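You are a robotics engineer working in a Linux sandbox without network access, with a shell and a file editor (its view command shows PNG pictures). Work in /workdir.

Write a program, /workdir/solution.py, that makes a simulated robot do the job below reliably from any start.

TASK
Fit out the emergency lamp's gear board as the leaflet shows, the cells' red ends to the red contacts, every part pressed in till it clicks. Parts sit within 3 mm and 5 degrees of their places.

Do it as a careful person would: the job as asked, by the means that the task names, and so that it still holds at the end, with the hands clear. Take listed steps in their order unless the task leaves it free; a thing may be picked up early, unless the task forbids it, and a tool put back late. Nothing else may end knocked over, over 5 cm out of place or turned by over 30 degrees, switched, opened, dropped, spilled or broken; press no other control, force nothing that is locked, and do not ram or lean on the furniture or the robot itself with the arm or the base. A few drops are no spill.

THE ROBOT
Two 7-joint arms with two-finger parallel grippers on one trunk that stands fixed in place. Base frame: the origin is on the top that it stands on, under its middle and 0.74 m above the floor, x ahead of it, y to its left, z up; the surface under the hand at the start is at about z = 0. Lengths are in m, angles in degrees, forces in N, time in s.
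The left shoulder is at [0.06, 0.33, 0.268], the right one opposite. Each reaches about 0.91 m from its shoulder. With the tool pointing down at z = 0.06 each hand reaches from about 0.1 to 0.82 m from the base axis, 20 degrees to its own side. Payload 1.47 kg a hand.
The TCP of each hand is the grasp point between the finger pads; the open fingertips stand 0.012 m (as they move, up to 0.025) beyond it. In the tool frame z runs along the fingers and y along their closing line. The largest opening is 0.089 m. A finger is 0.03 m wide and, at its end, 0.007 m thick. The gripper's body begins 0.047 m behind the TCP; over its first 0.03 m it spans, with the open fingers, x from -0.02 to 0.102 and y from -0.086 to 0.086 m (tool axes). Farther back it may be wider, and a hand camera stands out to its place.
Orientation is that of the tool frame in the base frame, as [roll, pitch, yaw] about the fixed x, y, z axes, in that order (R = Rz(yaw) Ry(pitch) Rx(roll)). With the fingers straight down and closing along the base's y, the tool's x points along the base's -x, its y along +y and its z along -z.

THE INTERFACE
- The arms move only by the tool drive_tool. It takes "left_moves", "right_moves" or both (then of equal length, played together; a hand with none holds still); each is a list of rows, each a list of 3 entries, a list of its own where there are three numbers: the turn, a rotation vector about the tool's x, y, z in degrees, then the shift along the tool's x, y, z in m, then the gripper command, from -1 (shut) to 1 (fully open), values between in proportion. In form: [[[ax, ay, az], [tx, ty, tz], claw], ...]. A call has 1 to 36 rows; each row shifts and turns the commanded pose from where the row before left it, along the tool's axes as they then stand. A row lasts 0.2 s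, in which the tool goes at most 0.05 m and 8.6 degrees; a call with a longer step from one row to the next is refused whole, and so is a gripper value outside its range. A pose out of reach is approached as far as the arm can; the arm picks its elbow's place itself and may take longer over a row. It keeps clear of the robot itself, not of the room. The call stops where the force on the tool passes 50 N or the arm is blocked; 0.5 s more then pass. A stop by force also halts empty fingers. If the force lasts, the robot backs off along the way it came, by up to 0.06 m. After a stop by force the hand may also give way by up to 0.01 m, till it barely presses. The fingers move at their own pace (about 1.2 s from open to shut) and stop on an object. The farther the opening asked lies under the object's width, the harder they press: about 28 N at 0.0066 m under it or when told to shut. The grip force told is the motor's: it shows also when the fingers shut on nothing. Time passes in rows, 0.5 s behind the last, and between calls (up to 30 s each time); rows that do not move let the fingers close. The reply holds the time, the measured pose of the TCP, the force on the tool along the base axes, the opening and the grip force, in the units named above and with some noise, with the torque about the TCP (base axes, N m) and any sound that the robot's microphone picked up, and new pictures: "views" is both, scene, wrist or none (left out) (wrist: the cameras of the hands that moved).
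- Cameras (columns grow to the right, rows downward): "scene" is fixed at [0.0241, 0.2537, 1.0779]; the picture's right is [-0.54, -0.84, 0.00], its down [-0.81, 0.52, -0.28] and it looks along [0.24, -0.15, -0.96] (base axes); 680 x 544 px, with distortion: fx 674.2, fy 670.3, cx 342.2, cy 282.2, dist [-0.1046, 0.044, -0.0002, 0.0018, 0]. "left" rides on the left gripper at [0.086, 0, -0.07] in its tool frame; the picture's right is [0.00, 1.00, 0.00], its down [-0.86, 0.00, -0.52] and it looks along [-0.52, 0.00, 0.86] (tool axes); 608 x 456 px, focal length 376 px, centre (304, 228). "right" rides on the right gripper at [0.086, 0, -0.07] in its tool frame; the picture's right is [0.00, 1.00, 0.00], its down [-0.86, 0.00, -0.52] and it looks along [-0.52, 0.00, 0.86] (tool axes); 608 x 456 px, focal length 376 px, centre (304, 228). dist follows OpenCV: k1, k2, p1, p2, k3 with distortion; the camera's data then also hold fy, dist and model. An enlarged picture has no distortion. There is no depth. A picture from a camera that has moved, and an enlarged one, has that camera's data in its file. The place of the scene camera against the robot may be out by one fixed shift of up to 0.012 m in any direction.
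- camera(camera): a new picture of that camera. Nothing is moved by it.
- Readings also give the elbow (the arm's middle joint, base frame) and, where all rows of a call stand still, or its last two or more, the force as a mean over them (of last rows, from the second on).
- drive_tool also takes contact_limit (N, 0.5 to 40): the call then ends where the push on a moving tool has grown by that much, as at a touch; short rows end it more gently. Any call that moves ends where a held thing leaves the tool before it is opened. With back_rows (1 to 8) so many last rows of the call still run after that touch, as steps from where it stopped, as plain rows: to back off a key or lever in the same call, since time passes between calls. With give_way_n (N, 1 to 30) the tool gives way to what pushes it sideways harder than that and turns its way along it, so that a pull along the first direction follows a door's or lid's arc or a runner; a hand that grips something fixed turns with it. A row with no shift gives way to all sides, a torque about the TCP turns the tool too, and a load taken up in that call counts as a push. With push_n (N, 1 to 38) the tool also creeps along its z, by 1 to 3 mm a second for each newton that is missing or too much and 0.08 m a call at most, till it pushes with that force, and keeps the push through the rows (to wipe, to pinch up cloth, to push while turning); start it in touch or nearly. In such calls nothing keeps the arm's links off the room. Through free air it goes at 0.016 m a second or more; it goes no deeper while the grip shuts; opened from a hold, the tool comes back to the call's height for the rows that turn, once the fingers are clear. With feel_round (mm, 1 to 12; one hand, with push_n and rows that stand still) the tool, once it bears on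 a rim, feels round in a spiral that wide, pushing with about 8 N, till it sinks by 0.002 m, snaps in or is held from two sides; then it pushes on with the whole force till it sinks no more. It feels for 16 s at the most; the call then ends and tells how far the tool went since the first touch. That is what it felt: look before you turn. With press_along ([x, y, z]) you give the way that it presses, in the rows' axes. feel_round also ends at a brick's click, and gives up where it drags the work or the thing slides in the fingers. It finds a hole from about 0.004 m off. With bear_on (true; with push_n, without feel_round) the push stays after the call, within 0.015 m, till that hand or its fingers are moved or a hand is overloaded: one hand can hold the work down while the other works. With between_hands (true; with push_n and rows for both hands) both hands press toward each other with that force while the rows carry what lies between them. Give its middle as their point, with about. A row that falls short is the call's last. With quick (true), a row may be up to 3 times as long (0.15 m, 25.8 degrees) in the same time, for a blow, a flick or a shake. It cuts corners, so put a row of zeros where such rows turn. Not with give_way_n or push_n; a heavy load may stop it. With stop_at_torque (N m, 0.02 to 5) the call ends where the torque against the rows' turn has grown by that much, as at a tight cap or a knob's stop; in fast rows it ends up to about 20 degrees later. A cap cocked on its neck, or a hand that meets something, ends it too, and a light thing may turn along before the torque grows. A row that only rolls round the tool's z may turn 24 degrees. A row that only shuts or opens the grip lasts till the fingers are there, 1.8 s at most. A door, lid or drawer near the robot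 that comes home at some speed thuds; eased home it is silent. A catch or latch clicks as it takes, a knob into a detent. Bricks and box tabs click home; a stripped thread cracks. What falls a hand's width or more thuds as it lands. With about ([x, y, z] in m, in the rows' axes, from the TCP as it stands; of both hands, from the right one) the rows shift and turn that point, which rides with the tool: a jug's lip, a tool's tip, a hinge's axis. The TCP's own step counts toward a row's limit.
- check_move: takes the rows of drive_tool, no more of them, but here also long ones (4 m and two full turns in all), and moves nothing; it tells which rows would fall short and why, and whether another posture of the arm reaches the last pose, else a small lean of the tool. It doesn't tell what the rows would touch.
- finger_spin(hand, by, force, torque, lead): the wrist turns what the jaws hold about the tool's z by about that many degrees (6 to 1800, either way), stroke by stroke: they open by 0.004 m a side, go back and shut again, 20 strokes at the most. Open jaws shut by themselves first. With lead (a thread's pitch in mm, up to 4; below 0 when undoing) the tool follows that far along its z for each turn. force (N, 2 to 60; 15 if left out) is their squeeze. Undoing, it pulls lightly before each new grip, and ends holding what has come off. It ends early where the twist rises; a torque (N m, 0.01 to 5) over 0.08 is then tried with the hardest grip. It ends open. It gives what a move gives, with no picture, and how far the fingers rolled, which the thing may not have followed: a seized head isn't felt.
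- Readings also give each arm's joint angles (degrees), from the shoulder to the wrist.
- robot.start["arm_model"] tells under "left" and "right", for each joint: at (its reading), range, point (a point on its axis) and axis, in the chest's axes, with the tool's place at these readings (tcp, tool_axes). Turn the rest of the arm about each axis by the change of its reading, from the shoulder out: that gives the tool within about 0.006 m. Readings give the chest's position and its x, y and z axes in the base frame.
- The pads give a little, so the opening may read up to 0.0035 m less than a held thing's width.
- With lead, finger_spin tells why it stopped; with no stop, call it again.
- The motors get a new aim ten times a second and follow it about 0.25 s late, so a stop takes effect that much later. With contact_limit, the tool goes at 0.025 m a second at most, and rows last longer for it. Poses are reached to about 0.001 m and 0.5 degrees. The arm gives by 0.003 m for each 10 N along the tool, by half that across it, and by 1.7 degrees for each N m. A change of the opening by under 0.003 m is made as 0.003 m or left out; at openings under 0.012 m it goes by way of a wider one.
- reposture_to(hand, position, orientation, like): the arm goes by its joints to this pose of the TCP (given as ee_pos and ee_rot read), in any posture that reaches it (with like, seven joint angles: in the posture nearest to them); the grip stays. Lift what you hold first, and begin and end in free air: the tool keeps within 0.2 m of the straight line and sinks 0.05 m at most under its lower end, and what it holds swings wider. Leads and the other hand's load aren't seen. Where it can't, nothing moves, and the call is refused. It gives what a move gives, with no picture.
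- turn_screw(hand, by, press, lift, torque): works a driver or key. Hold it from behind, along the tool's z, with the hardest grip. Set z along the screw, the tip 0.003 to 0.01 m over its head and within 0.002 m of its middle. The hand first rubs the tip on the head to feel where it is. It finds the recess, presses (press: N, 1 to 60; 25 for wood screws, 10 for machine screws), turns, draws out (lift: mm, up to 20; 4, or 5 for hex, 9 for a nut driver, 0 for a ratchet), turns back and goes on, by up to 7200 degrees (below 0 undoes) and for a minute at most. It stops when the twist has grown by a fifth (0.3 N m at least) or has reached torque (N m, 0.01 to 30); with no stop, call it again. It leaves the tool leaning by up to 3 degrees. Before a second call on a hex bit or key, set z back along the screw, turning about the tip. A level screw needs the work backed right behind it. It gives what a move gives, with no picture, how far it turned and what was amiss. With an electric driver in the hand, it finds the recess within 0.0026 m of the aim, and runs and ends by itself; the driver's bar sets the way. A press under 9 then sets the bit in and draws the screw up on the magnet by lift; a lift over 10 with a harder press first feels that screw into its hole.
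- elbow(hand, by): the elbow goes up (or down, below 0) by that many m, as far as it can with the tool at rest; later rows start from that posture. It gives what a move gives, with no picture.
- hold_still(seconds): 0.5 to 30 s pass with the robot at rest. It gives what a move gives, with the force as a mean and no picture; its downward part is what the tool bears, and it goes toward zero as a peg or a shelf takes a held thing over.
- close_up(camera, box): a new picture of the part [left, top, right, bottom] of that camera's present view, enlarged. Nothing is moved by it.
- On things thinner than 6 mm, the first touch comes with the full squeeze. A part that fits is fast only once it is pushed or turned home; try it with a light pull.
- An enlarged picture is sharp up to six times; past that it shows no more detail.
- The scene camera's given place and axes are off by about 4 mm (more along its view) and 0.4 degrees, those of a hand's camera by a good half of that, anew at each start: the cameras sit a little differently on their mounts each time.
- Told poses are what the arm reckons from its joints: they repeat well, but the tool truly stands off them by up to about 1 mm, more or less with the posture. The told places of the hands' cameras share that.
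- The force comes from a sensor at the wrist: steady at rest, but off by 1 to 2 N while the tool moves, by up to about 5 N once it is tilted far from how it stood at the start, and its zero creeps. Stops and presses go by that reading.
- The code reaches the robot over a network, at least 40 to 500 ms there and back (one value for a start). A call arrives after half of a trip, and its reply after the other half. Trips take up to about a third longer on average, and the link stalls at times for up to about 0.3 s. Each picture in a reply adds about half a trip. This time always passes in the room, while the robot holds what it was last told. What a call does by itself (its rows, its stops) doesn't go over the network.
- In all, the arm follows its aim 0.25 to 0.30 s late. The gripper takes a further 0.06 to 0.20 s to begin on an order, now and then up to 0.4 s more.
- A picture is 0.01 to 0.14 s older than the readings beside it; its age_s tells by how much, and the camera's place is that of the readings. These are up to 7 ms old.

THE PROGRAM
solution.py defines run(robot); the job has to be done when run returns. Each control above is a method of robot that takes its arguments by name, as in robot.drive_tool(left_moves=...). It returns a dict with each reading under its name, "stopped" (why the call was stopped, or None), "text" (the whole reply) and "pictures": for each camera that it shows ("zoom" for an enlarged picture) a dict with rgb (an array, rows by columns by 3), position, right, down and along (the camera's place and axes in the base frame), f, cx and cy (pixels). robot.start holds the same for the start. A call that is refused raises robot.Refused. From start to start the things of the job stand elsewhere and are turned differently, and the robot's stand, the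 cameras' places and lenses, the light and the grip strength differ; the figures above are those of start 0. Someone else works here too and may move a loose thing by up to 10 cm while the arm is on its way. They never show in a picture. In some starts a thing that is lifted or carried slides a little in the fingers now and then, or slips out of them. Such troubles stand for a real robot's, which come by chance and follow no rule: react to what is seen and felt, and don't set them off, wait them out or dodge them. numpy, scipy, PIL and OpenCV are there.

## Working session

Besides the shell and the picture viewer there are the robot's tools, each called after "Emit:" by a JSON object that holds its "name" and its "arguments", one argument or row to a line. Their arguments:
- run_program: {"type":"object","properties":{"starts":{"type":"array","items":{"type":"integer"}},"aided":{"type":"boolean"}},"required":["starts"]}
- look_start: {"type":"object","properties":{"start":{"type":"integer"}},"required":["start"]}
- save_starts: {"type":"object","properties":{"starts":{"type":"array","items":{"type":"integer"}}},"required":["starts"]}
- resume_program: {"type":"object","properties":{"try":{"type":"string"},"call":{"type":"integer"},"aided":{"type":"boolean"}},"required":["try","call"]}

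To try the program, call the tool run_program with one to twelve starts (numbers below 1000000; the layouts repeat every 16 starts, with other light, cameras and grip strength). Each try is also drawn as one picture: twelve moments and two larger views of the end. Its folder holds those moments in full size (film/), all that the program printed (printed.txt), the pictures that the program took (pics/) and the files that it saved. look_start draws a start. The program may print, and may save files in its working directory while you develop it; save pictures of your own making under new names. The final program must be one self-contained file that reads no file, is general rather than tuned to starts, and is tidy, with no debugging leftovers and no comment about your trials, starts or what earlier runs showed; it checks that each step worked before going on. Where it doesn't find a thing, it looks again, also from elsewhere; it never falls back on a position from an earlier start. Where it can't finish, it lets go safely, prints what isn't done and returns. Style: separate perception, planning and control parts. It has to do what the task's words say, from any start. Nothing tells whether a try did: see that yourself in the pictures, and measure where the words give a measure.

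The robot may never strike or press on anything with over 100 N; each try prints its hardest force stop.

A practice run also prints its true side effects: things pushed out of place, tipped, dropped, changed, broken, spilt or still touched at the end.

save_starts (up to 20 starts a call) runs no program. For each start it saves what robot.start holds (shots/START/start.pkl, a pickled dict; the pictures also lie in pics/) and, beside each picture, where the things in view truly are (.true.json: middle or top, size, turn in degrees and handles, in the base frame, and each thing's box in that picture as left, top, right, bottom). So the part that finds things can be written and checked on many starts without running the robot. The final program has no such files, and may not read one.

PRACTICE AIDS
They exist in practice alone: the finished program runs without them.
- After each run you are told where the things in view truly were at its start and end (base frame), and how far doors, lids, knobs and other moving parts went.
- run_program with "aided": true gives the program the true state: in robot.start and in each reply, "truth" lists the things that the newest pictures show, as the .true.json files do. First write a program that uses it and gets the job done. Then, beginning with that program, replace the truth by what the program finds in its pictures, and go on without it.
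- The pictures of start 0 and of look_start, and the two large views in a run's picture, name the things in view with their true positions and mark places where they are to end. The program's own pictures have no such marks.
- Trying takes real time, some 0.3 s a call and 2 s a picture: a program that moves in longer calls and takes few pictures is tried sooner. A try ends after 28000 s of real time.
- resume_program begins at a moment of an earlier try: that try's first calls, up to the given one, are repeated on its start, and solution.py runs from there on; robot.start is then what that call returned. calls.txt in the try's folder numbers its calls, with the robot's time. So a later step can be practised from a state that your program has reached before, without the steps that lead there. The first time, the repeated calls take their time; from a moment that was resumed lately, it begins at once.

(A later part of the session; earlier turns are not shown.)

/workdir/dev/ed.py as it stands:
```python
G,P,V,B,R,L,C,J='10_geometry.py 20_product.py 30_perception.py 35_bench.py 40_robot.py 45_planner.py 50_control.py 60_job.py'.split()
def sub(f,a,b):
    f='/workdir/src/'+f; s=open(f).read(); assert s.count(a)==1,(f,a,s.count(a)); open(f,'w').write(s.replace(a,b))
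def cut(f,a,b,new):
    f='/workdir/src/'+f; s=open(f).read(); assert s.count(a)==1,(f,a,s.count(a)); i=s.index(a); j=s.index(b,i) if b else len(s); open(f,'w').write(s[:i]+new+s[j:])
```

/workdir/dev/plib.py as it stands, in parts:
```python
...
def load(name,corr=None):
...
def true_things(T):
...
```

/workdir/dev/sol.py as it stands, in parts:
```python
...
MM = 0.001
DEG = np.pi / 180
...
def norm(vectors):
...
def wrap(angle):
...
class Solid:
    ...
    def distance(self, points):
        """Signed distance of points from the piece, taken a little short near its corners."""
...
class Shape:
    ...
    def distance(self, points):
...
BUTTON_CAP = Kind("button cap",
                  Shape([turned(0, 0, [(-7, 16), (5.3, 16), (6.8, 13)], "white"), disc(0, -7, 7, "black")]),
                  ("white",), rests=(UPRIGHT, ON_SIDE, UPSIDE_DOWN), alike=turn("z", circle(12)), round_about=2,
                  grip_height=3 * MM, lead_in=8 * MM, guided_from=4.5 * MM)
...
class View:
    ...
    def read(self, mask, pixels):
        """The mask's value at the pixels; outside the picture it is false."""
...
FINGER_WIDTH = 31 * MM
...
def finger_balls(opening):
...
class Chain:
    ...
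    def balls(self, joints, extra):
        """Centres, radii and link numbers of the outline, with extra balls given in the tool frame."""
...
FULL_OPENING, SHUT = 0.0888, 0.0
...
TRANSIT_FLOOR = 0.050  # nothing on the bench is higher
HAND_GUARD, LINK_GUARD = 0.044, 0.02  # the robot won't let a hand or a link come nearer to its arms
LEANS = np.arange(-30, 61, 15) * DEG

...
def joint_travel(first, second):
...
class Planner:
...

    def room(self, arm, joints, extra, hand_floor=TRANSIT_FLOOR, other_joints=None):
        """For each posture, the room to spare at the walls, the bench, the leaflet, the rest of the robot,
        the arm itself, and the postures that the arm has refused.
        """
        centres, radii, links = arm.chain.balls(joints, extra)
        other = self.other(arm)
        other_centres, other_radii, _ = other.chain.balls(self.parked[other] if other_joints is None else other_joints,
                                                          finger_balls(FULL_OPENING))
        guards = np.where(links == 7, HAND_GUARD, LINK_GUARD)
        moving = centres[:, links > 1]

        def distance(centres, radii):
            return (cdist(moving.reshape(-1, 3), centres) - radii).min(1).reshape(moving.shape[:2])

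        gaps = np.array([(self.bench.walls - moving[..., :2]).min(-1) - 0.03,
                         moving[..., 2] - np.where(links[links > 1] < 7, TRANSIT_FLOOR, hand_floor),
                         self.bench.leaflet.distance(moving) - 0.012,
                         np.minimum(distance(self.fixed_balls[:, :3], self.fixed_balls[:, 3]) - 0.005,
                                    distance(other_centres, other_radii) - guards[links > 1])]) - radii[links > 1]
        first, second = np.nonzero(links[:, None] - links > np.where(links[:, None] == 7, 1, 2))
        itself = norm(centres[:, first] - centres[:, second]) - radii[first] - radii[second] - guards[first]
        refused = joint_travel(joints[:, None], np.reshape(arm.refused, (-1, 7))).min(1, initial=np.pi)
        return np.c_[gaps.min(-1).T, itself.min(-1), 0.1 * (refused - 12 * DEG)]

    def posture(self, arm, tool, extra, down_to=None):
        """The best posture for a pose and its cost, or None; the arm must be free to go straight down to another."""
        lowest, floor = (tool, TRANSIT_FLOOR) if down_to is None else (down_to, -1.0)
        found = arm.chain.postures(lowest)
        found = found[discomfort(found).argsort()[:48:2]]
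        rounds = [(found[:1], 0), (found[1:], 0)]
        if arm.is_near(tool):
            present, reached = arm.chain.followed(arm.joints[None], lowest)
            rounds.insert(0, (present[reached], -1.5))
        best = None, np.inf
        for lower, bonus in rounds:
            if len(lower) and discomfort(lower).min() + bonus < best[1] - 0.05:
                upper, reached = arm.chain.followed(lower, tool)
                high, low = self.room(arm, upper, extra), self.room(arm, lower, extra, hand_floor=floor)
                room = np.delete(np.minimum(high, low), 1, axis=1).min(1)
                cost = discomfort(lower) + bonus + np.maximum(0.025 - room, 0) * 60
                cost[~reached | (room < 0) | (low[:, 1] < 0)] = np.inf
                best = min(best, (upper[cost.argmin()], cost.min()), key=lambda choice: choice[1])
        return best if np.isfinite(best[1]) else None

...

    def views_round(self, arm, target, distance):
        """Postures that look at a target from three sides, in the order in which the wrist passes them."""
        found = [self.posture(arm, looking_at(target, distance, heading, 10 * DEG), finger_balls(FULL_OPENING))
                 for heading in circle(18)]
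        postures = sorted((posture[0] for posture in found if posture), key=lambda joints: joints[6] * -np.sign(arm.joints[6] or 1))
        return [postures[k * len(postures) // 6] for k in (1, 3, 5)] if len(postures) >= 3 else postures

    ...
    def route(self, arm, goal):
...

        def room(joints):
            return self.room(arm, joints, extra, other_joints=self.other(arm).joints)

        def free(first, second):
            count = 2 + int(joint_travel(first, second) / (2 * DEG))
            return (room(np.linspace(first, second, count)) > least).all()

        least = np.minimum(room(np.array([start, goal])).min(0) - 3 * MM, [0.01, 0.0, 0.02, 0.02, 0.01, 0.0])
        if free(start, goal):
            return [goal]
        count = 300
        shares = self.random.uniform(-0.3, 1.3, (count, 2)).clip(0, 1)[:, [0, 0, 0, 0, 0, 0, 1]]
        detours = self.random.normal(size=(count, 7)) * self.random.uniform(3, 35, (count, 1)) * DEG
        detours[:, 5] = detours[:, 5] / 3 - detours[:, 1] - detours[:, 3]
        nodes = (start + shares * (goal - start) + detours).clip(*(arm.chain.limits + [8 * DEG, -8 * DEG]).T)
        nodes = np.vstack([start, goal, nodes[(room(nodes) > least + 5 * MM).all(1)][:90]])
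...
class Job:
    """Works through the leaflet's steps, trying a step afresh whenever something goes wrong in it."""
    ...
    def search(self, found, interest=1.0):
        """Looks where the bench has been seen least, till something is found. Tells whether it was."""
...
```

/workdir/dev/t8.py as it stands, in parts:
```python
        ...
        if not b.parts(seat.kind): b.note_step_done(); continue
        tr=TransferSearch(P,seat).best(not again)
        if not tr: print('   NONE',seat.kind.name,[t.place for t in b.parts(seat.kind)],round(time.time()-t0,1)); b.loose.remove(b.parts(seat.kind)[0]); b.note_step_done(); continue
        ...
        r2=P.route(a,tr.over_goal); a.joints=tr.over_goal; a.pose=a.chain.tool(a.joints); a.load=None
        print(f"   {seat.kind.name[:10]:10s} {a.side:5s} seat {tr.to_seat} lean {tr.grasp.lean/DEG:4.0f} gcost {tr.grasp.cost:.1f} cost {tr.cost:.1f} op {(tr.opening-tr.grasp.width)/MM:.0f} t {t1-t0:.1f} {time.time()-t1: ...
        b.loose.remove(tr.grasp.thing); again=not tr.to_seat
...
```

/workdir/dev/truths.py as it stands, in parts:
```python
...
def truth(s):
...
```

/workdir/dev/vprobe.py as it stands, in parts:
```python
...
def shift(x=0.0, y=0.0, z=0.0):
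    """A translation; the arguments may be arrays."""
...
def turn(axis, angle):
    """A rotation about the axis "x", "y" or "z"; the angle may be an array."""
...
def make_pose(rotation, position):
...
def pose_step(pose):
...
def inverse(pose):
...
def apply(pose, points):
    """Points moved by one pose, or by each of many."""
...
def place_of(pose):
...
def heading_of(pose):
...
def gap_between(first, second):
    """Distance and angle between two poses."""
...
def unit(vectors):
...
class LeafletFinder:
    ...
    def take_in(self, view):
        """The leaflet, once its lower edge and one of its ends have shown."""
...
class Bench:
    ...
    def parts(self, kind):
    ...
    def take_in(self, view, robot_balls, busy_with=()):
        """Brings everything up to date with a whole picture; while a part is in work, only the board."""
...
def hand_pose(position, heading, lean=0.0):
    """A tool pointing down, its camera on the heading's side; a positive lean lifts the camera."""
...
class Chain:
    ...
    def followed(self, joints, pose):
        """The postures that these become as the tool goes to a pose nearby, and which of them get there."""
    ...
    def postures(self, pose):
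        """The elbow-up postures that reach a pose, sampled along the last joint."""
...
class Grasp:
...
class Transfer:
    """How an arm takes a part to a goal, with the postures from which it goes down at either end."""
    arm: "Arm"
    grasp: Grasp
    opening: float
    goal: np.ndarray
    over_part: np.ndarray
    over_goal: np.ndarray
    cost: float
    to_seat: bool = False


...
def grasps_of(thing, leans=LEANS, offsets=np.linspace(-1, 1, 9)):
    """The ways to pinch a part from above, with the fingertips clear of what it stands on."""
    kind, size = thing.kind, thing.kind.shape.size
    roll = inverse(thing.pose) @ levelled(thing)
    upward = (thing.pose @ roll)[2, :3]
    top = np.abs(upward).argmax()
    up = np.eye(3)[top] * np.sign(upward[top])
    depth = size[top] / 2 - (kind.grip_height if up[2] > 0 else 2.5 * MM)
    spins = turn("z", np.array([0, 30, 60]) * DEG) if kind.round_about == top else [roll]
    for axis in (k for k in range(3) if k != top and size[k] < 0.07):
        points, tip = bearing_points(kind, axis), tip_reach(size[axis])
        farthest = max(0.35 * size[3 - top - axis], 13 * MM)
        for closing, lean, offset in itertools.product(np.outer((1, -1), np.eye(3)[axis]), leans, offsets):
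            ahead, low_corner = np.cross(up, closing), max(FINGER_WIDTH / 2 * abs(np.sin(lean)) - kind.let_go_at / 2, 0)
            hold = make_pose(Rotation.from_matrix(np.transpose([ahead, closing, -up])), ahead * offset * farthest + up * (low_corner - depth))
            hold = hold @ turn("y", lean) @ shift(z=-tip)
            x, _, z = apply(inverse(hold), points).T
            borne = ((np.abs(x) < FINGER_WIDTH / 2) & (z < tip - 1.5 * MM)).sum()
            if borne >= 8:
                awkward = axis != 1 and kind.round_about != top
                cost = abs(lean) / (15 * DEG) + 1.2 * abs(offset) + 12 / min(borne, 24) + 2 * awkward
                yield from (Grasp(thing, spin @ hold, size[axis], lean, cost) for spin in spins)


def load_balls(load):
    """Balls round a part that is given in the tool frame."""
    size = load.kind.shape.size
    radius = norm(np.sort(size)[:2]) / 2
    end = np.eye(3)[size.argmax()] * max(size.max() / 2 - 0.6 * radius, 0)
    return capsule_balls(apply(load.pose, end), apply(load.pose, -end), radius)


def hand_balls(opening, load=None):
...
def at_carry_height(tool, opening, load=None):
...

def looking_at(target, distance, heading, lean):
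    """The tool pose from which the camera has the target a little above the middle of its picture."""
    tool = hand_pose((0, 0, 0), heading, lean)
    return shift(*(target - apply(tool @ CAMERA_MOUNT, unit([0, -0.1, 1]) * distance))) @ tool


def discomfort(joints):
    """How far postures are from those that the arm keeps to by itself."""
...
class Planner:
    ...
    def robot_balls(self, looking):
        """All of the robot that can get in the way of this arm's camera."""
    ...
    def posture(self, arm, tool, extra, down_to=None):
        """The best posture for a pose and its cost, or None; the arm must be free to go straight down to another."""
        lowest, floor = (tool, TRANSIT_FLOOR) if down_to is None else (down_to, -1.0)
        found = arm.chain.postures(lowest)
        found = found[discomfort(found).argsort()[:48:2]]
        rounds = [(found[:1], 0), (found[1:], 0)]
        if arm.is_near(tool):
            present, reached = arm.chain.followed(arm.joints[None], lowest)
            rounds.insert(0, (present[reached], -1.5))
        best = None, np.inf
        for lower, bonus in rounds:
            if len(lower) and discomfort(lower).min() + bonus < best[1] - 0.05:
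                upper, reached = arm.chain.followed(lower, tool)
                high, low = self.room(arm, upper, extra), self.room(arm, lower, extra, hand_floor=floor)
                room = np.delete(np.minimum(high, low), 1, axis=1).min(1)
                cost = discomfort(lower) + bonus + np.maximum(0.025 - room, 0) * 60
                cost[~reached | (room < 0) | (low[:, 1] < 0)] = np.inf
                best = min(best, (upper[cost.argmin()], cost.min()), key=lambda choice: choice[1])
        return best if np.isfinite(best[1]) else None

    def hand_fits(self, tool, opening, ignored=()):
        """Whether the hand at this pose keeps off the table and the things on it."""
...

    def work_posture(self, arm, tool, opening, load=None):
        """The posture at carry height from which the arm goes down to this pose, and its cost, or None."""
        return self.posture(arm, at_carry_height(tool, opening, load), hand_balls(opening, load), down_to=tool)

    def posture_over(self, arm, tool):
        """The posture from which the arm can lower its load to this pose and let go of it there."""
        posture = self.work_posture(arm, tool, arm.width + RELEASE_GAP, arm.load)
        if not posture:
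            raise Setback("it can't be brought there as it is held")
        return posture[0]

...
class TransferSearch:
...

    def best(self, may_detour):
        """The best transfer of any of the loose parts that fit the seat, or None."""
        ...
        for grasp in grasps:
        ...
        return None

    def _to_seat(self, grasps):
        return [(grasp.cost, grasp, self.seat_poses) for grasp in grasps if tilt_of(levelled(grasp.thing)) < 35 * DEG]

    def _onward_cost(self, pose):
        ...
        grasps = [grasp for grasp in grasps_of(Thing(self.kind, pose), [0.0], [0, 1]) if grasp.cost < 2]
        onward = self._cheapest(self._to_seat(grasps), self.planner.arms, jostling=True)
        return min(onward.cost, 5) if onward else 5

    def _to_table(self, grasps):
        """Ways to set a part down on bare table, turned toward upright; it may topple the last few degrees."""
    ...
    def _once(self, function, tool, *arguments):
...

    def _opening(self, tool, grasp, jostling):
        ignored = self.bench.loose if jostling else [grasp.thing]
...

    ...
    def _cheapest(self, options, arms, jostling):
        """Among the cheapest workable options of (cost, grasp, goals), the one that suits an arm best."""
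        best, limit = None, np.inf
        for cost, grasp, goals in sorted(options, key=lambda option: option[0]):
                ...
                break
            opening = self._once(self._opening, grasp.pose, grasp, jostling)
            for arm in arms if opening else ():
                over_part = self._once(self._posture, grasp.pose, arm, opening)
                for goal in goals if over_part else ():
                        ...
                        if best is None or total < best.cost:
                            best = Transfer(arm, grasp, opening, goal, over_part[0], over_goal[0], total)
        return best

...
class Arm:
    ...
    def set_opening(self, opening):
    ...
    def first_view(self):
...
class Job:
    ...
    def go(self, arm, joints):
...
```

```bash
cd /workdir/dev; python - <<'E'
from ed import *
cut(L,'    def room(self','    def posture(self','''    def room(self, arm, joints, extra, hand_floor=TRANSIT_FLOOR, other_joints=None):
        """For each posture, the room to spare at the bench, the walls, the leaflet, the trunk, the other arm,
        the arm itself, and the postures that it has refused. Near its arms, the robot takes a hand to be wide open.
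        """
        centres, radii, links = arm.chain.balls(joints, np.vstack([extra, OPEN_FINGERS]))
        moving = links > 1
        real = moving & (np.arange(len(links)) < len(links) - len(OPEN_FINGERS))
        other = self.other(arm)
        other_balls = other.chain.balls(self.parked[other] if other_joints is None else other_joints, OPEN_FINGERS)

        def gap(chosen, distances):
            return (distances.reshape(len(joints), -1) - radii[chosen]).min(1)

        def gap_to_balls(chosen, other_centres, other_radii):
            return gap(chosen, (cdist(centres[:, chosen].reshape(-1, 3), other_centres) - other_radii).min(1))

        first, second = np.nonzero(links[:, None] - links > np.where(links[:, None] == 7, 1, 2))
        apart = norm(centres[:, first] - centres[:, second]) - radii[second] - np.where(links[first] == 7, 0.016, 0.005)
        from_refused = joint_travel(joints[:, None], np.reshape(arm.refused, (-1, 7))).min(1, initial=np.pi)
        return np.c_[gap(real, centres[:, real, 2] - np.where(links[real] < 7, TRANSIT_FLOOR, hand_floor)),
                     gap(real, (self.bench.walls - centres[:, real, :2]).min(-1)) - 0.03,
                     gap(real, self.bench.leaflet.distance(centres[:, real])) - 0.012,
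                     gap_to_balls(real, self.fixed_balls[:, :3], self.fixed_balls[:, 3]) - 0.005,
                     gap_to_balls(moving, *other_balls[:2]) - 0.022,
                     gap(first, apart),
                     0.1 * (from_refused - 12 * DEG)]

''')
sub(L,"HAND_GUARD, LINK_GUARD = 0.044, 0.02  # the robot won't let a hand or a link come nearer to its arms\n","OPEN_FINGERS = finger_balls(FULL_OPENING)\n")
sub(L,'[0.01, 0.0, 0.02, 0.02, 0.01, 0.0])','[0.0, 0.01, 0.02, 0.02, 0.02, 0.015, 0.0])')
sub(L,"room = np.delete(np.minimum(high, low), 1, axis=1).min(1)","room = np.minimum(high, low)[:, 1:].min(1)")
sub(L,"(low[:, 1] < 0)]","(low[:, 0] < 0)]")
s=open('/workdir/src/45_planner.py').read(); i=s.index('def views_round'); s=s[:i]+s[i:].replace('finger_balls(FULL_OPENING)','OPEN_FINGERS'); open('/workdir/src/45_planner.py','w').write(s)
E
cd ..; ./build.sh; cd dev; cat > g6.py <<'E'
import pickle,numpy as np
from sol import *
np.set_printoptions(suppress=True,linewidth=220)
rows=pickle.load(open('/workdir/data/edge.pkl','rb'))
ok,bad,start=pickle.load(open('/workdir/data/guard.pkl','rb'))
class R: pass
R.start=pickle.load(open('/workdir/shots/12/start.pkl','rb'))
job=Job(R); P=job.planner; A={a.side:a for a in job.arms}
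def room(side,q,qo): return P.room(A[side],q[None],finger_balls(0.032),other_joints=qo)[0,3:6]*1000
print('edge',np.sort([room(r[0],r[1],r[2]).min() for r in rows if 'joint' not in r[4]]).round().astype(int))
print('bad',[room(b[2],b[3]*DEG,b[4]*DEG).min().round() for b in bad][::3])
print('ok',np.sort([room(b[2],b[3]*DEG,b[4]*DEG).min() for b in ok])[:200:4].round())
E
python g6.py; (python t8.py 0 1 2 3 4 5 6 7 > /tmp/a.txt 2>&1 & python t8.py 8 9 10 11 12 13 14 15 > /tmp/b.txt 2>&1; wait); cat /tmp/a.txt /tmp/b.txt | grep -E "^start|NONE|False|staged|press|Error|Trace|cost [4-9]\.|cost [1-9][0-9]" | sed 's/^\(start [0-9]*\).*/\1/' | cut -c1-190
```

```text
edge [-35 -35 -35 -34 -34 -34 -34 -33 -31 -31 -31 -31 -29 -27 -27 -27 -27 -25 -25 -25 -25 -25 -24 -24 -24 -22 -21 -21 -21 -21 -21 -20 -20 -20 -20 -20 -20 -20 -19 -19 -19 -19 -19 -19 -19 -19 -19 -19 -19 -19 -19 -19 -19 -19
 -19 -19 -19 -19 -18 -18 -18 -18 -18 -18 -18 -18 -18 -17 -17 -17 -17 -17 -17 -17 -17 -17 -17 -17 -17 -17 -16 -16 -16 -16 -16 -16 -16 -16 -16 -16 -16 -15 -15 -15 -15 -15 -15 -15 -15 -15 -15 -15 -15 -15 -15 -15 -14 -14
 -14 -14 -14 -14 -14 -13 -13 -13 -13 -13 -13 -13 -13 -12 -12 -12 -12 -12 -12 -12 -12 -12 -12 -11 -11 -11 -11 -11 -11 -11 -10 -10 -10 -10 -10 -10 -10 -10 -10 -10  -9  -9  -9  -9  -9  -9  -9  -9  -9  -9  -9  -9  -9  -8
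  -8  -8  -8  -8  -8  -8  -8  -8  -8  -8  -8  -8  -7  -7  -7  -7  -7  -7  -7  -7  -7  -7  -7  -7  -7  -7  -7  -7  -6  -6  -6  -6  -6  -6  -6  -6  -6  -6  -6  -6  -6  -6  -6  -5  -5  -5  -5  -5  -5  -5  -5  -5  -5  -5
  -5  -4  -4  -4  -4  -4  -4  -4  -3  -3  -3  -3  -3  -3  -3  -3  -2  -2  -2  -2  -2  -2  -2  -2  -2  -1  -1  -1  -1  -1  -1   0   0   1   1   1   1   1   1   2   2   2   2   2   2   2   2   2   3   3   3   3   4   4
   4   4   5   5   5   6   6   6   8   8   9   9   9   9  10  12  13  15  15  16  19  21  23]
bad [np.float64(-12.0), np.float64(-14.0), np.float64(-14.0), np.float64(-14.0), np.float64(-9.0), np.float64(-9.0), np.float64(-17.0), np.float64(-17.0), np.float64(-9.0), np.float64(-12.0), np.float64(-9.0)]
ok [-19. -15. -14. -14. -14. -13. -12. -12. -12. -11. -11. -10.  -9.  -9.  -9.  -8.  -8.  -0.   1.   2.   4.   6.   6.   7.   8.  10.  11.  11.  14.  15.  16.  18.  19.  19.  20.  20.  20.  20.  21.  21.  21.  22.  23.
  23.  23.  24.  25.  25.  25.  27.]
start 0
   clamp bar  left  seat True lean  -15 gcost 3.1 cost 6.0 op 14 t 0.3 0.1 routes 2 1 [-59 -79 -60 177 -45  78  96] [ 35 -46 -21 177   0  51  79]
start 1
      press right 15.0 0.0
      press right 30.0 -29.99999999999999
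   button cap left  seat True lean  -15 gcost 3.7 cost 5.1 op 14 t 0.8 0.0 routes 1 1 [-32 -45   8 174   0  64 -23] [ 25 -46  25 173  21  67  -4]
      press left 15.0 0.0
      press left 15.0 0.0
start 2
start 3
   cell       right seat False lean  -15 gcost 3.8 cost 7.3 op 14 t 4.4 0.0 routes 1 1 [ 56  23  24 117   4  31 128] [ 42  27  11 103   1  64  22]
      staged [0.35   0.075  0.0092]
   narrow ter right seat True lean   15 gcost 1.5 cost 4.0 op 14 t 0.3 0.1 routes 1 2 [-19 -64 -50 176 -33  68 -98] [-26  -2  81 144  28  32 -84]
start 4
   NONE button cap [array([0.146, 0.313, 0.007])] 2.6
start 5
   battery fu left  seat True lean    0 gcost 2.5 cost 4.3 op 14 t 0.5 0.0 routes 1 1 [80 70 -1 29  1 81 88] [ 65  -1  -6 142   0  38  51]
   wide termi left  seat True lean    0 gcost 3.1 cost 5.3 op 14 t 0.8 0.0 routes 1 1 [79 43  0 78  0 59 96] [ 53   5   1 136   0  39  46]
start 6
   cell       left  seat True lean  -30 gcost 3.0 cost 4.8 op 14 t 1.0 0.0 routes 1 1 [ 75 -42  34 173  -2  63 -52] [-34 -21  77 148  -6  53 -56]
start 7
   cell       right seat False lean  -15 gcost 3.5 cost 5.5 op 14 t 5.2 0.0 routes 1 1 [ 49  26  28 115   2  35 118] [44 30 11 98  0 66 24]
      staged [0.35   0.1    0.0092]
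start 8
start 9
start 10
   battery fu left  seat True lean    0 gcost 2.5 cost 5.0 op 14 t 0.9 0.0 routes 1 1 [79 44  0 75  0 61 68] [ 62 -15   2 158   1  38  70]
   narrow ter left  seat True lean    0 gcost 2.5 cost 5.6 op 14 t 1.0 0.0 routes 1 1 [82 65 -3 38  3 77 76] [ 55 -21  -2 162  -1  38  60]
start 11
   cell       left  seat True lean    0 gcost 1.5 cost 4.7 op 14 t 0.5 0.0 routes 1 1 [-51 -48  28 176  27  52 130] [ 76  13   0 124   0  42 -10]
start 12
   NONE button cap [array([0.118, 0.259, 0.007])] 2.6
start 13
   cell       left  seat True lean  -30 gcost 3.0 cost 5.0 op 14 t 0.7 0.0 routes 1 1 [ 44 -40  44 167  16  74 -31] [ 72  30 -14  99  -3  80 -18]
   narrow ter left  seat True lean    0 gcost 2.5 cost 4.6 op 14 t 0.5 0.0 routes 1 1 [77 43  1 78 -1 60 82] [ 32 -16   4 158   2  38  47]
start 14
   cell       right seat True lean  -15 gcost 1.6 cost 4.5 op 14 t 0.5 0.0 routes 1 1 [ 90  12  -3 131  17  25 139] [ 44  17   7 124  13  28 136]
start 15
   cell       left  seat False lean    0 gcost 0.5 cost 6.3 op 14 t 9.4 0.0 routes 1 1 [-19  -3   1 145   0  38 -98] [  48    3   -2  138    0   39 -104]
      staged [0.35   0.025  0.0092]
   cell       left  seat True lean  -30 gcost 5.0 cost 6.2 op 14 t 7.8 1.1 routes 3 3 [ 66  26 -90 147  -7  34 -82] [ 68 -19   7 160  -3  68  -8]
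      press left 15.0 -29.99999999999999
```

```bash
cd /workdir/dev; cat > g7.py <<'E'
from plib import *
from truths import truth
class R:
    def __init__(s,n): s.start=pickle.load(open(f'/workdir/shots/{n}/start.pkl','rb'))
for n in (4,12):
    job=Job(R(n)); P=job.planner; b=job.bench; b.walls[:]=0.7,0.6
    T=true_things(truth(n)); b.board=[t for t in T if t.kind.is_board][0]; b.loose=[t for t in T if not t.kind.is_board]
    cap=b.parts(BUTTON_CAP)[0]; res=[]
    for g in grasps_of(cap):
        if not P.hand_fits(g.pose,0.03,[cap]): continue
        for a in job.arms:
            q=a.chain.postures(g.pose)
            if not len(q): continue
            up,ok=a.chain.followed(q,at_carry_height(g.pose,0.03))
            lo=P.room(a,q,finger_balls(0.03),hand_floor=-1); hi=P.room(a,up,finger_balls(0.03))
            r=np.minimum(lo,hi)[:,3:6].min(1)-1*~ok-1*(lo[:,0]<0); k=r.argmax()
            res.append((r[k],a.side,g.lean/DEG,g.cost,heading_of(g.pose)/DEG,(place_of(g.pose)*1000).round(),(q[k]/DEG).round(),(lo[k,3:6]*1000).round(),(hi[k,3:6]*1000).round()))
    print(n)
    for r in sorted(res,key=lambda r:-r[0])[:12]: print('  ',round(r[0]*1000),r[1],round(r[2]),round(r[3],1),round(r[4]),*r[5:])
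E
python g7.py
```

```text
4
   -4 left 60 6.2 156 [157. 308.  29.] [107.  68. -71. 149.  43.  97. 128.] [ 31. 179.  -4.] [ 24. 198.   8.]
   -5 left 60 6.2 -174 [158. 314.  29.] [  85.  -91. -107.  146.  -52.  112. -114.] [244. 459.  -5.] [243. 457.   7.]
   -8 left 45 5.7 156 [150. 311.  32.] [121.  42. -86. 163.  37.  75. 142.] [ 91. 287.  -8.] [ 91. 312.  -0.]
   -9 left 45 5.7 -174 [151. 313.  32.] [  72. -106. -100.  158.  -62.  122. -108.] [228. 443.  -9.] [233. 448.  -0.]
   -10 right 60 6.2 156 [157. 308.  29.] [  26.   75.   58.   84.    5.   47. -104.] [189. -10.  60.] [192.   2.  60.]
   -11 left -30 4.7 -24 [146. 313.  32.] [ 76. -70. -83. 173. -60.  93.  42.] [229. 437. -11.] [230. 426.  -0.]
   -11 left 60 6.2 126 [153. 303.  29.] [-46. -73. 110. 152.  44.  93. 120.] [ -6. 164. -11.] [  4. 193.  -1.]
   -12 left -30 4.7 6 [145. 313.  32.] [ 53. -51. -74. 176. -46.  73.  42.] [208. 420. -12.] [203. 414.  -2.]
   -12 left 60 6.2 -144 [156. 320.  29.] [ 64.  63. -72. 151.  51. 104. 140.] [161. 292. -12.] [163. 279.  -4.]
   -14 right 45 5.7 156 [150. 311.  32.] [  56.   51.   19.   85.   40.   51. -116.] [170. -14.  59.] [175.  -6.  59.]
   -15 left 45 5.7 126 [149. 309.  32.] [-34. -57.  96. 165.  44.  79. 126.] [ 48. 240. -15.] [ 70. 269.  -7.]
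   -15 right 45 5.7 -174 [151. 313.  32.] [  49.   87.   67.   38.  -26.   90. -106.] [159. -15.  60.] [162.  -6.  60.]
12
   -3 left 45 5.7 123 [121. 255.  32.] [ 134.  -59.  -96.  160.  -49.   89. -136.] [135. 272.  -3.] [158. 270.   4.]
   -4 left 60 6.2 153 [129. 254.  29.] [ -60.   93.   73.  146.  -52.  112. -112.] [167. 379.  -4.] [171. 367.  -2.]
   -4 left 60 6.2 123 [124. 249.  29.] [ -15.   38.   62.  150.  -29.   82. -152.] [122. 259.   1.] [138. 246.  -4.]
   -5 right 60 6.2 123 [124. 249.  29.] [ 10.  74.  62. 129.  -8. -11. -80.] [86. -5. 62.] [120.   2.  62.]
   -6 left -30 4.7 -57 [118. 259.  32.] [112. -64. -81. 173. -56.  87.  42.] [153. 306.  -6.] [160. 310.   6.]
   -7 left 60 6.2 93 [119. 247.  29.] [ -6. -96. 108. 148.  53. 111. 108.] [ 28. 183.  -7.] [ 34. 167.   2.]
   -8 left 45 5.7 153 [122. 257.  32.] [ -66.   48.   85.  163.  -39.   76. -136.] [167. 368.  -8.] [175. 366.  -2.]
   -10 right 60 6.2 153 [129. 254.  29.] [  19.   66.   56.  105.   17.   36. -112.] [167. -10.  59.] [171.   3.  60.]
   -10 left 45 5.7 93 [118. 254.  32.] [  2. -90. 100. 161.  58. 105. 110.] [ 73. 216. -10.] [ 81. 213.  -1.]
   -10 left -30 4.7 -27 [118. 259.  32.] [-85. 107.  84. 171. -69. 119.  70.] [168. 369. -10.] [178. 370.   1.]
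   -12 left 60 6.2 -177 [130. 260.  29.] [  89. -102. -110.  150.  -55.  112. -102.] [195. 419. -12.] [198. 396.  -6.]
   -12 right -30 4.7 -57 [118. 259.  32.] [ 38.  42.  42. 119. -14.   9. 138.] [146. -12.  66.] [160.  -2.  66.]
```

```bash
cd /workdir; cp dev/sol.py dev/vprobe.py; cat > solution.py <<'E'
import sys,pickle
sys.path.insert(0,'/workdir/dev')
import vprobe as sol
from vprobe import *
def run(robot):
    job=Job(robot); P=job.planner; out=[]
    for arm in job.arms: job.bench.take_in(arm.first_view(),P.robot_balls(arm))
    L,R=job.arms; job.bench.walls[:]=0.65,0.6; foot=L.chain.shoulder*[1,1,0]
    for arm in (R,L):
      for az in (-12,-52):
        x,y,_=foot+0.15*np.array([np.cos(az*DEG),np.sin(az*DEG),0])
        for lean,rel in [(l,r+180*(l>0)) for l in (-30,-15,15,30,45,60) for r in (-30,0,30)]:
                tool=hand_pose((x,y,0.11),(az+rel)*DEG,lean*DEG)
                p=P.posture(arm,tool,finger_balls(0.032))
                if not p: continue
                try:
                    job.go(arm,p[0]); arm.set_opening(0.032)
                except Setback as e:
                    print('setback',e); continue
                for z in (0.025,0.05,0.075,0.10):
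                    a=shift(x,y,z)@shift(*-place_of(arm.aim))@arm.aim
                    goal=foot+[0,0,z]
                    b=shift(*(goal-place_of(a)))@a
                    rows=[[(s[3:]/DEG).tolist(),s[:3].tolist(),2*0.032/FULL_OPENING-1] for s in (pose_step(inverse(arm.aim)@a),pose_step(inverse(a)@b))]
                    r=robot.check_move(**{arm.side+'_moves':rows})
                    out.append((arm.side,arm.joints,P.other(arm).joints,a,b,r['text']))
                pickle.dump(out,open('probe.pkl','wb'))
E
```

```text
(no output)
```

Emit:
{"name": "run_program", "arguments": {
  "starts": [12],
  "aided": true
}}

```text
start 12: the program ran to its end; ended at 303 s after 333 calls; force stops 0; side effects: none; picture: runs/025_start12/film.png
truly, at the start (base frame, m): gear board middle [0.204, -0.056, 0.022], turned 64.0 degrees; charger module middle [0.373, -0.394, 0.019], turned -83.0 degrees; plug-in relay middle [0.36, -0.28, 0.019], turned -83.0 degrees; plug-in relay middle [0.307, -0.427, 0.019], turned -85.0 degrees; mains fuse middle [0.293, -0.294, 0.016], turned -81.0 degrees; battery fuse middle [0.234, -0.373, 0.016], turned -87.0 degrees; medium terminal block middle [0.299, -0.361, 0.015], turned -88.0 degrees; wide terminal block middle [0.224, -0.302, 0.015], turned -78.0 degrees; battery cell middle [0.41, -0.001, 0.009], turned -177.0 degrees; battery cell middle [0.388, -0.105, 0.009], turned -175.0 degrees; battery cell middle [0.359, 0.027, 0.009], turned -23.0 degrees; cell clamp bar middle [0.357, 0.364, 0.005], turned -9.0 degrees; test button cap middle [0.118, 0.259, 0.007], turned 3.0 degrees; component tray middle [0.299, -0.357, 0.006], turned -83.0 degrees; leaflet middle [0.579, -0.128, 0.133],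 turned -92.0 degrees; cell rack middle [0.323, 0.149, 0.005], turned -92.0 degrees
truly, at the end (base frame, m): gear board middle [0.204, -0.056, 0.022], turned 64.0 degrees; charger module middle [0.373, -0.394, 0.019], turned -83.0 degrees; plug-in relay middle [0.36, -0.28, 0.019], turned -83.0 degrees; plug-in relay middle [0.307, -0.427, 0.019], turned -85.0 degrees; mains fuse middle [0.293, -0.294, 0.016], turned -81.0 degrees; battery fuse middle [0.234, -0.373, 0.016], turned -87.0 degrees; narrow terminal block middle [0.239, -0.437, 0.015], turned -80.0 degrees; medium terminal block middle [0.299, -0.361, 0.015], turned -88.0 degrees; wide terminal block middle [0.224, -0.302, 0.015], turned -78.0 degrees; battery cell middle [0.41, -0.001, 0.009], turned -177.0 degrees; battery cell middle [0.388, -0.105, 0.009], turned -175.0 degrees; battery cell middle [0.359, 0.027, 0.009], turned -23.0 degrees; cell clamp bar middle [0.357, 0.364, 0.005], turned -9.0 degrees; test button cap middle [0.118, 0.259, 0.007], turned 3.0 degrees; cell rack middle [0.323, 0.149, 0.005], turned -92.0 degrees
setback the left arm refused a move
    stopped stopped (left hand): the arm was blocked (forearm on something outside); the commanded pose is now the measured one 0.0323
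setback the left arm was stopped on its way
setback the left arm refused a move
setback the left arm refused a move
    stopped stopped (left hand): the arm was blocked (forearm on something outside); the commanded pose is now the measured one 0.0323
setback the left arm was stopped on its way
setback no free way for the left arm
    stopped stopped (left hand): the arm was blocked (forearm on something outside); the commanded pose is now the measured one 0.0323
setback the left arm was stopped on its way
    stopped stopped (left hand): the arm was blocked (forearm on something outside); the commanded pose is now the measured one 0.0323
setback the left arm was stopped on its way
```

```bash
cd /workdir/dev; sed -i "s#out=pickle.load(open(glob.glob('/workdir/runs/024.*#out=[o for f in sorted(glob.glob('/workdir/runs/02[45]*/**/probe.pkl',recursive=True)) for o in pickle.load(open(f,'rb'))]#" g3.py; python g3.py > /tmp/g3.txt; python - <<'E'
import pickle,glob,re,numpy as np
from sol import *
out=pickle.load(open(glob.glob('/workdir/runs/025*/**/probe.pkl',recursive=True)[0],'rb'))
for k in range(0,len(out),4):
    side,q,qo,a,b,text=out[k]; d=place_of(a)-[0.06,0.33,0]; az=np.arctan2(d[1],d[0])
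    M=[re.search(r'row (\d): ([^;]*); short by ([\d.]+)',o[5]) for o in out[k:k+4]]
    print(side[0],round(az/DEG),'lean',round(np.arcsin(-a[2,0])/DEG*-1),'rel',round(wrap(heading_of(a)-az)/DEG),[(int(1000*float(m.group(3))) if m.group(1)=='2' else -1) for m in M],{m.group(2)[-12:] for m in M},(q/DEG).round().astype(int))
E
```

```text
r -12 lean -30 rel -30 [104, 116, 116, 116] {"robot's body"} [ 35  43  43  96   0  40 109]
r -12 lean -30 rel 0 [95, 108, 108, 108] {"robot's body"} [43 53 39 73  0 66 82]
r -12 lean -15 rel -30 [108, 111, 113, 113] {'he other arm', "robot's body"} [ 57  38  20  88   2  50 114]
r -12 lean -15 rel 0 [104, 104, 103, 103] {'he other arm', "robot's body"} [59 44 19 76  2 63 84]
r -12 lean -15 rel 30 [108, 113, 114, 114] {"robot's body"} [64 51 15 61  1 77 56]
r -12 lean 15 rel 150 [144, 144, 139, 138] {'he other arm', "robot's body"} [ 56  38  22  88   0  49 -66]
r -12 lean 15 rel -150 [138, 138, 135, 132] {'he other arm', "robot's body"} [  65   51   13   61    2   77 -125]
r -12 lean 30 rel 150 [122, 122, 117, 116] {'he other arm', "robot's body"} [ 35  43  43  96   1  39 -72]
r -12 lean 30 rel 180 [123, 123, 119, 119] {'he other arm', "robot's body"} [ 42  53  39  74  -1  66 -98]
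r -12 lean 45 rel 150 [104, 118, 118, 115] {"robot's body"} [ 20  54  58 100   1  33 -79]
r -12 lean 45 rel 180 [96, 110, 110, 107] {"robot's body"} [  34   64   52   68   -1   70 -100]
r -12 lean 60 rel 150 [108, 120, 120, 113] {"robot's body"} [ 11  69  68 102   0  29 -88]
r -12 lean 60 rel 180 [100, 111, 111, 105] {"robot's body"} [  30   76   61   62    0   77 -103]
r -52 lean -30 rel -30 [95, 109, 109, 109] {'he other arm', "robot's body"} [ 56  15  26 133  30   6 133]
r -52 lean -30 rel 0 [91, 105, 105, 105] {"robot's body"} [ 19  28  57 126   4  21 118]
r -52 lean -30 rel 30 [101, 111, 111, 111] {"robot's body"} [ 23  36  54 112   2  44  90]
r -52 lean -15 rel -30 [113, 117, 123, 130] {'he other arm'} [ 81  16  -2 122  11  28 153]
r -52 lean -15 rel 0 [98, 102, 109, 129] {'he other arm'} [ 44  22  35 118  -1  35 128]
r -52 lean -15 rel 30 [102, 108, 108, 124] {'he other arm', "robot's body"} [ 42  27  37 110  -1  46  99]
r -52 lean 15 rel 150 [141, 141, 136, 135] {'he other arm', "robot's body"} [ 61  17  19 123  -1  28 -19]
r -52 lean 45 rel 150 [96, 111, 111, 120] {'he other arm', "robot's body"} [ 24  28  52 142  -3 -20 -30]
r -52 lean 45 rel 180 [91, 107, 107, 127] {'he other arm', "robot's body"} [  3  45  70 132   1  10 -71]
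r -52 lean 45 rel -150 [101, 114, 114, 123] {'he other arm', "robot's body"} [ 10  51  65 112   1  44 -94]
r -52 lean 60 rel 180 [95, 108, 108, 100] {'he other arm', "robot's body"} [ -5  64  73 135  -2   4 -82]
r -52 lean 60 rel -150 [104, 114, 114, 108] {"robot's body"} [  4  66  70 110  -1  46 -98]
l -12 lean -30 rel -30 [104, 117, 117, 117] {"robot's body"} [ 10 -31  16 165  -2  73 -20]
l -12 lean -30 rel 0 [95, 109, 109, 109] {"robot's body"} [ 12 -27   0 163   0  74   0]
l -12 lean -30 rel 30 [106, 117, 117, 117] {"robot's body"} [ 16 -31 -18 165   1  73  20]
l -12 lean -15 rel -30 [113, 112, 113, 113] {"robot's body", 'he shoulder)'} [ 14 -51   7 175  -1  70 -24]
l -12 lean -15 rel 0 [113, 105, 104, 107] {"robot's body"} [ 12 -48   0 174   0  70   0]
l -12 lean -15 rel 30 [117, 113, 128, 114] {"robot's body"} [  9 -51  -7 175   1  70  24]
l -12 lean 15 rel 150 [149, 149, 141, 139] {"robot's body"} [-11 -59  36 174  23  74 135]
l -12 lean 30 rel 150 [122, 122, 121, 117] {"robot's body"} [-23 -44  51 164  18  76 140]
l -12 lean 30 rel -150 [120, 120, 118, 117] {"robot's body"} [  27  -34  -30  165   -5   73 -154]
l -12 lean 45 rel 150 [104, 120, 120, 115] {"robot's body"} [ 134   45 -103  154   20   85  136]
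l -12 lean 45 rel 180 [96, 111, 111, 107] {"robot's body"} [110  60 -98 149  34 100 135]
l -12 lean 45 rel -150 [112, 120, 120, 116] {"robot's body", 'he shoulder)'} [  44  -18  -49  155    0   80 -160]
l -12 lean 60 rel 150 [108, 120, 120, 114] {"robot's body"} [117  51 -84 145  19  93 134]
l -12 lean 60 rel 180 [100, 112, 112, 105] {"robot's body"} [ 97  60 -84 140  30 106 134]
l -52 lean -30 rel -30 [95, 109, 109, 109] {"robot's body"} [ 48 -31  18 165  -2  73 -20]
l -52 lean -30 rel 0 [91, 105, 105, 105] {"robot's body"} [ 51 -27   1 163   0  74   0]
l -52 lean -30 rel 30 [101, 111, 111, 111] {"robot's body"} [ 53 -31 -15 165   2  73  19]
l -52 lean -15 rel -30 [118, 103, 104, 113] {"robot's body", 'he shoulder)'} [ 22 -64  44 173  30  78 -51]
l -52 lean -15 rel 0 [113, 98, 100, 104] {"robot's body"} [ 41 -49  13 173   9  71  -8]
l -52 lean -15 rel 30 [117, 108, 108, 109] {"robot's body"} [ 36 -51   8 175  12  71  14]
l -52 lean 15 rel 150 [143, 141, 141, 141] {"robot's body", 'he shoulder)'} [ 29 -59  37 174  23  74 136]
l -52 lean 30 rel 150 [118, 118, 122, 116] {"robot's body"} [ 17 -44  51 164  19  77 140]
l -52 lean 30 rel -150 [111, 116, 118, 117] {"robot's body"} [  56  -31  -18  165    1   73 -160]
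l -52 lean 45 rel 150 [95, 111, 111, 108] {"robot's body"} [  2 -29  67 155   9  81 150]
l -52 lean 45 rel -150 [101, 114, 114, 110] {"robot's body"} [ 101  -27  -67  155   -8   81 -151]
l -52 lean 60 rel 150 [98, 112, 112, 114] {"robot's body"} [-24 -46  97 145  17  92 137]
l -52 lean 60 rel 180 [95, 108, 108, 100] {"robot's body"} [136  60 -84 140  30 106 134]
```

```bash
cd /workdir/dev; python - <<'E'
from ed import *
# ---- sidling ----
sub(L,'''    """How an arm takes a part to a goal, with the postures from which it goes down at either end."""
    arm: "Arm"
    grasp: Grasp
    opening: float
''','''    """How an arm takes a part to a goal, with the postures from which it goes down at either end."""
    arm: "Arm"
    grasp: Grasp
    entry: np.ndarray  # where the hand comes down: at the grasp, or beside it
    opening: float
''')
sub(L,'def looking_at(','''def entry_for(tool, sidling):
    """Where a hand comes down for a grasp. Next to the robot's foot, it leans away and slides in from that side."""
    return shift(*unit(tool[:3, 2] * [-1, -1, 0]) * 25 * MM * sidling) @ tool


def looking_at(''')
cut(L,'    def posture(self','        lowest, floor','''    def posture(self, arm, tool, extra, down_to=None, squeeze=0.0):
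        """The best posture for a pose and its cost, or None.

        The arm must be free to go down to another pose, where it may have so much less room at the arms.
        """
''')
sub(L,'''                room = np.minimum(high, low)[:, 1:].min(1)
                cost = discomfort(lower) + bonus + np.maximum(0.025 - room, 0) * 60
''','''                lacking = np.maximum(-low[:, 4:6].min(1), 0)
                low[:, 4:6] += squeeze
                room = np.minimum(high, low)[:, 1:].min(1)
                cost = discomfort(lower) + bonus + np.maximum(0.025 - room, 0) * 60 + lacking * 400
''')
cut(L,'    def work_posture(','    def posture_over(','''    def work_posture(self, arm, tool, opening, load=None, sidling=False):
        """The posture at carry height from which the arm goes down to this pose, and its cost, or None."""
        over = at_carry_height(entry_for(tool, sidling), opening, load)
        return self.posture(arm, over, hand_balls(opening, load), down_to=tool, squeeze=15 * MM * sidling)

''')
cut(L,'    def best(self','    def _to_seat(','''    def best(self, things, may_detour):
        """The best transfer of any of these parts, or None. Jostling others and sidling in are last resorts."""
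        grasps = [grasp for thing in things for grasp in grasps_of(thing)]
        for grasp in grasps:
            failures = sum(np.all(np.less(gap_between(grasp.pose, pose), (5 * MM, 10 * DEG)))
                           for pose in self.planner.failed_grasps)
            grasp.cost += 2 * (1 - grasp.thing.trust) + 3 * failures
        for jostling, sidling in ((False, False), (True, False), (False, True)):
            direct = self._cheapest(self._to_seat(grasps), jostling, sidling)
            if direct and (direct.cost < 6 or not may_detour):
                return replace(direct, to_seat=True)
            detour = self._cheapest(self._to_table(grasps), jostling, sidling)
            if direct or detour:
                return detour if not direct or detour and detour.cost < direct.cost else replace(direct, to_seat=True)
        return None

''')
sub(L,'self._cheapest(self._to_seat(grasps), self.planner.arms, jostling=True)','self._cheapest(self._to_seat(grasps), jostling=True)')
cut(L,'    def _opening(self','        best, limit = None','''    def _opening(self, tool, grasp, jostling, sidling):
        ignored = self.bench.loose + [grasp.thing] if jostling else [grasp.thing]
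        poses = (tool, entry_for(tool, sidling))[:1 + sidling]
        return next((grasp.width + gap for gap in (14 * MM, 8 * MM)
                     if all(self.planner.hand_fits(pose, grasp.width + gap, ignored) for pose in poses)), None)

    def _posture(self, tool, arm, opening, sidling=False):
        return self.planner.work_posture(arm, tool, opening, sidling=sidling)

    def _cheapest(self, options, jostling, sidling=False):
        """Among the cheapest workable options of (cost, grasp, goals), the one that suits an arm best."""
''')
sub(L,'''self._once(self._opening, grasp.pose, grasp, jostling)
            for arm in arms if opening else ():
                over_part = self._once(self._posture, grasp.pose, arm, opening)''','''self._once(self._opening, grasp.pose, grasp, jostling, sidling)
            for arm in self.planner.arms if opening else ():
                over_part = self._once(self._posture, grasp.pose, arm, opening, sidling)''')
sub(L,'best = Transfer(arm, grasp, opening, goal, over_part[0], over_goal[0], total)','''best = Transfer(arm, grasp, entry_for(grasp.pose, sidling), opening, goal,
                                            over_part[0], over_goal[0], total)''')
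sub(L,'''    depth = size[top] / 2 - (kind.grip_height if up[2] > 0 else 2.5 * MM)
''','''    heights = [kind.grip_height] if up[2] > 0 or kind.round_about == 0 else [2.5 * MM, 7.5 * MM]
''')
cut(L,'        for closing, lean, offset in itertools','def load_balls','''        for closing, lean, offset, height in itertools.product(np.outer((1, -1), np.eye(3)[axis]), leans, offsets, heights):
            ahead, low_corner = np.cross(up, closing), max(FINGER_WIDTH / 2 * abs(np.sin(lean)) - kind.let_go_at / 2, 0)
            tips = ahead * offset * farthest + up * (height + low_corner - size[top] / 2)
            hold = make_pose(Rotation.from_matrix(np.transpose([ahead, closing, -up])), tips) @ turn("y", lean) @ shift(z=-tip)
            x, _, z = apply(inverse(hold), points).T
            borne = ((np.abs(x) < FINGER_WIDTH / 2) & (z < tip - 1.5 * MM)).sum()
            if borne >= (4 if kind.round_about == top else 8):
                awkward = axis != 1 and kind.round_about != top
                cost = abs(lean) / (15 * DEG) + 1.2 * abs(offset) + 12 / min(borne, 24) + 2 * awkward + (height != heights[0])
                yield from (Grasp(thing, spin @ hold, size[axis], lean, cost) for spin in spins)


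''')
s=open('t8.py').read().replace('.best(not again)','.best(b.parts(seat.kind),not again)').replace("(tr.over_goal/DEG).round().astype(int))","(tr.over_goal/DEG).round().astype(int),'SIDLE %s %s'%((place_of(tr.grasp.pose)*1000).round(),norm(place_of(tr.grasp.pose)[:2]-[.06,.33]).round(3)) if norm(place_of(tr.entry)-place_of(tr.grasp.pose))>0.01 else '')")
open('t8.py','w').write(s)
E
cd ..; ./build.sh; cd dev; (python t8.py 4  > /tmp/a.txt 2>&1 & python t8.py 12 > /tmp/b.txt 2>&1; wait); cat /tmp/a.txt /tmp/b.txt | grep -E "^start|NONE|False|staged|press|Error|Trace|button|cost [4-9]\.|cost [1-9][0-9]" | sed 's/^\(start [0-9]*\).*/\1/' | cut -c1-220
```

```text
start 4
   button cap left  seat False lean  -30 gcost 5.0 cost 9.2 op 14 t 22.2 0.0 routes 1 1 [ 13 -34   7 170   1  74  -7] [ 61   6  -3 133  -1  72  -2] SIDLE [151. 311.  32.] 0.094
      staged [0.225 0.075 0.007]
   button cap left  seat True lean    0 gcost 1.3 cost 1.9 op 14 t 0.4 0.0 routes 1 1 [ 62 -19  -6 161  -3  38  -1] [ 50  10   2 129  -1  41  -6] 
start 12
   button cap left  seat False lean   60 gcost 6.2 cost 9.4 op 14 t 22.0 0.1 routes 2 1 [134  26 -76 147  14  90 159] [114  50 -51 104 -11  78 127] SIDLE [124. 249.  29.] 0.104
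      staged [0.35  0.    0.007]
   button cap right seat True lean    0 gcost 1.3 cost 2.0 op 14 t 0.4 0.0 routes 1 1 [ 51   6  -2 134   0  40 -12] [ 66   1  -4 141   0  38  -1] 
```

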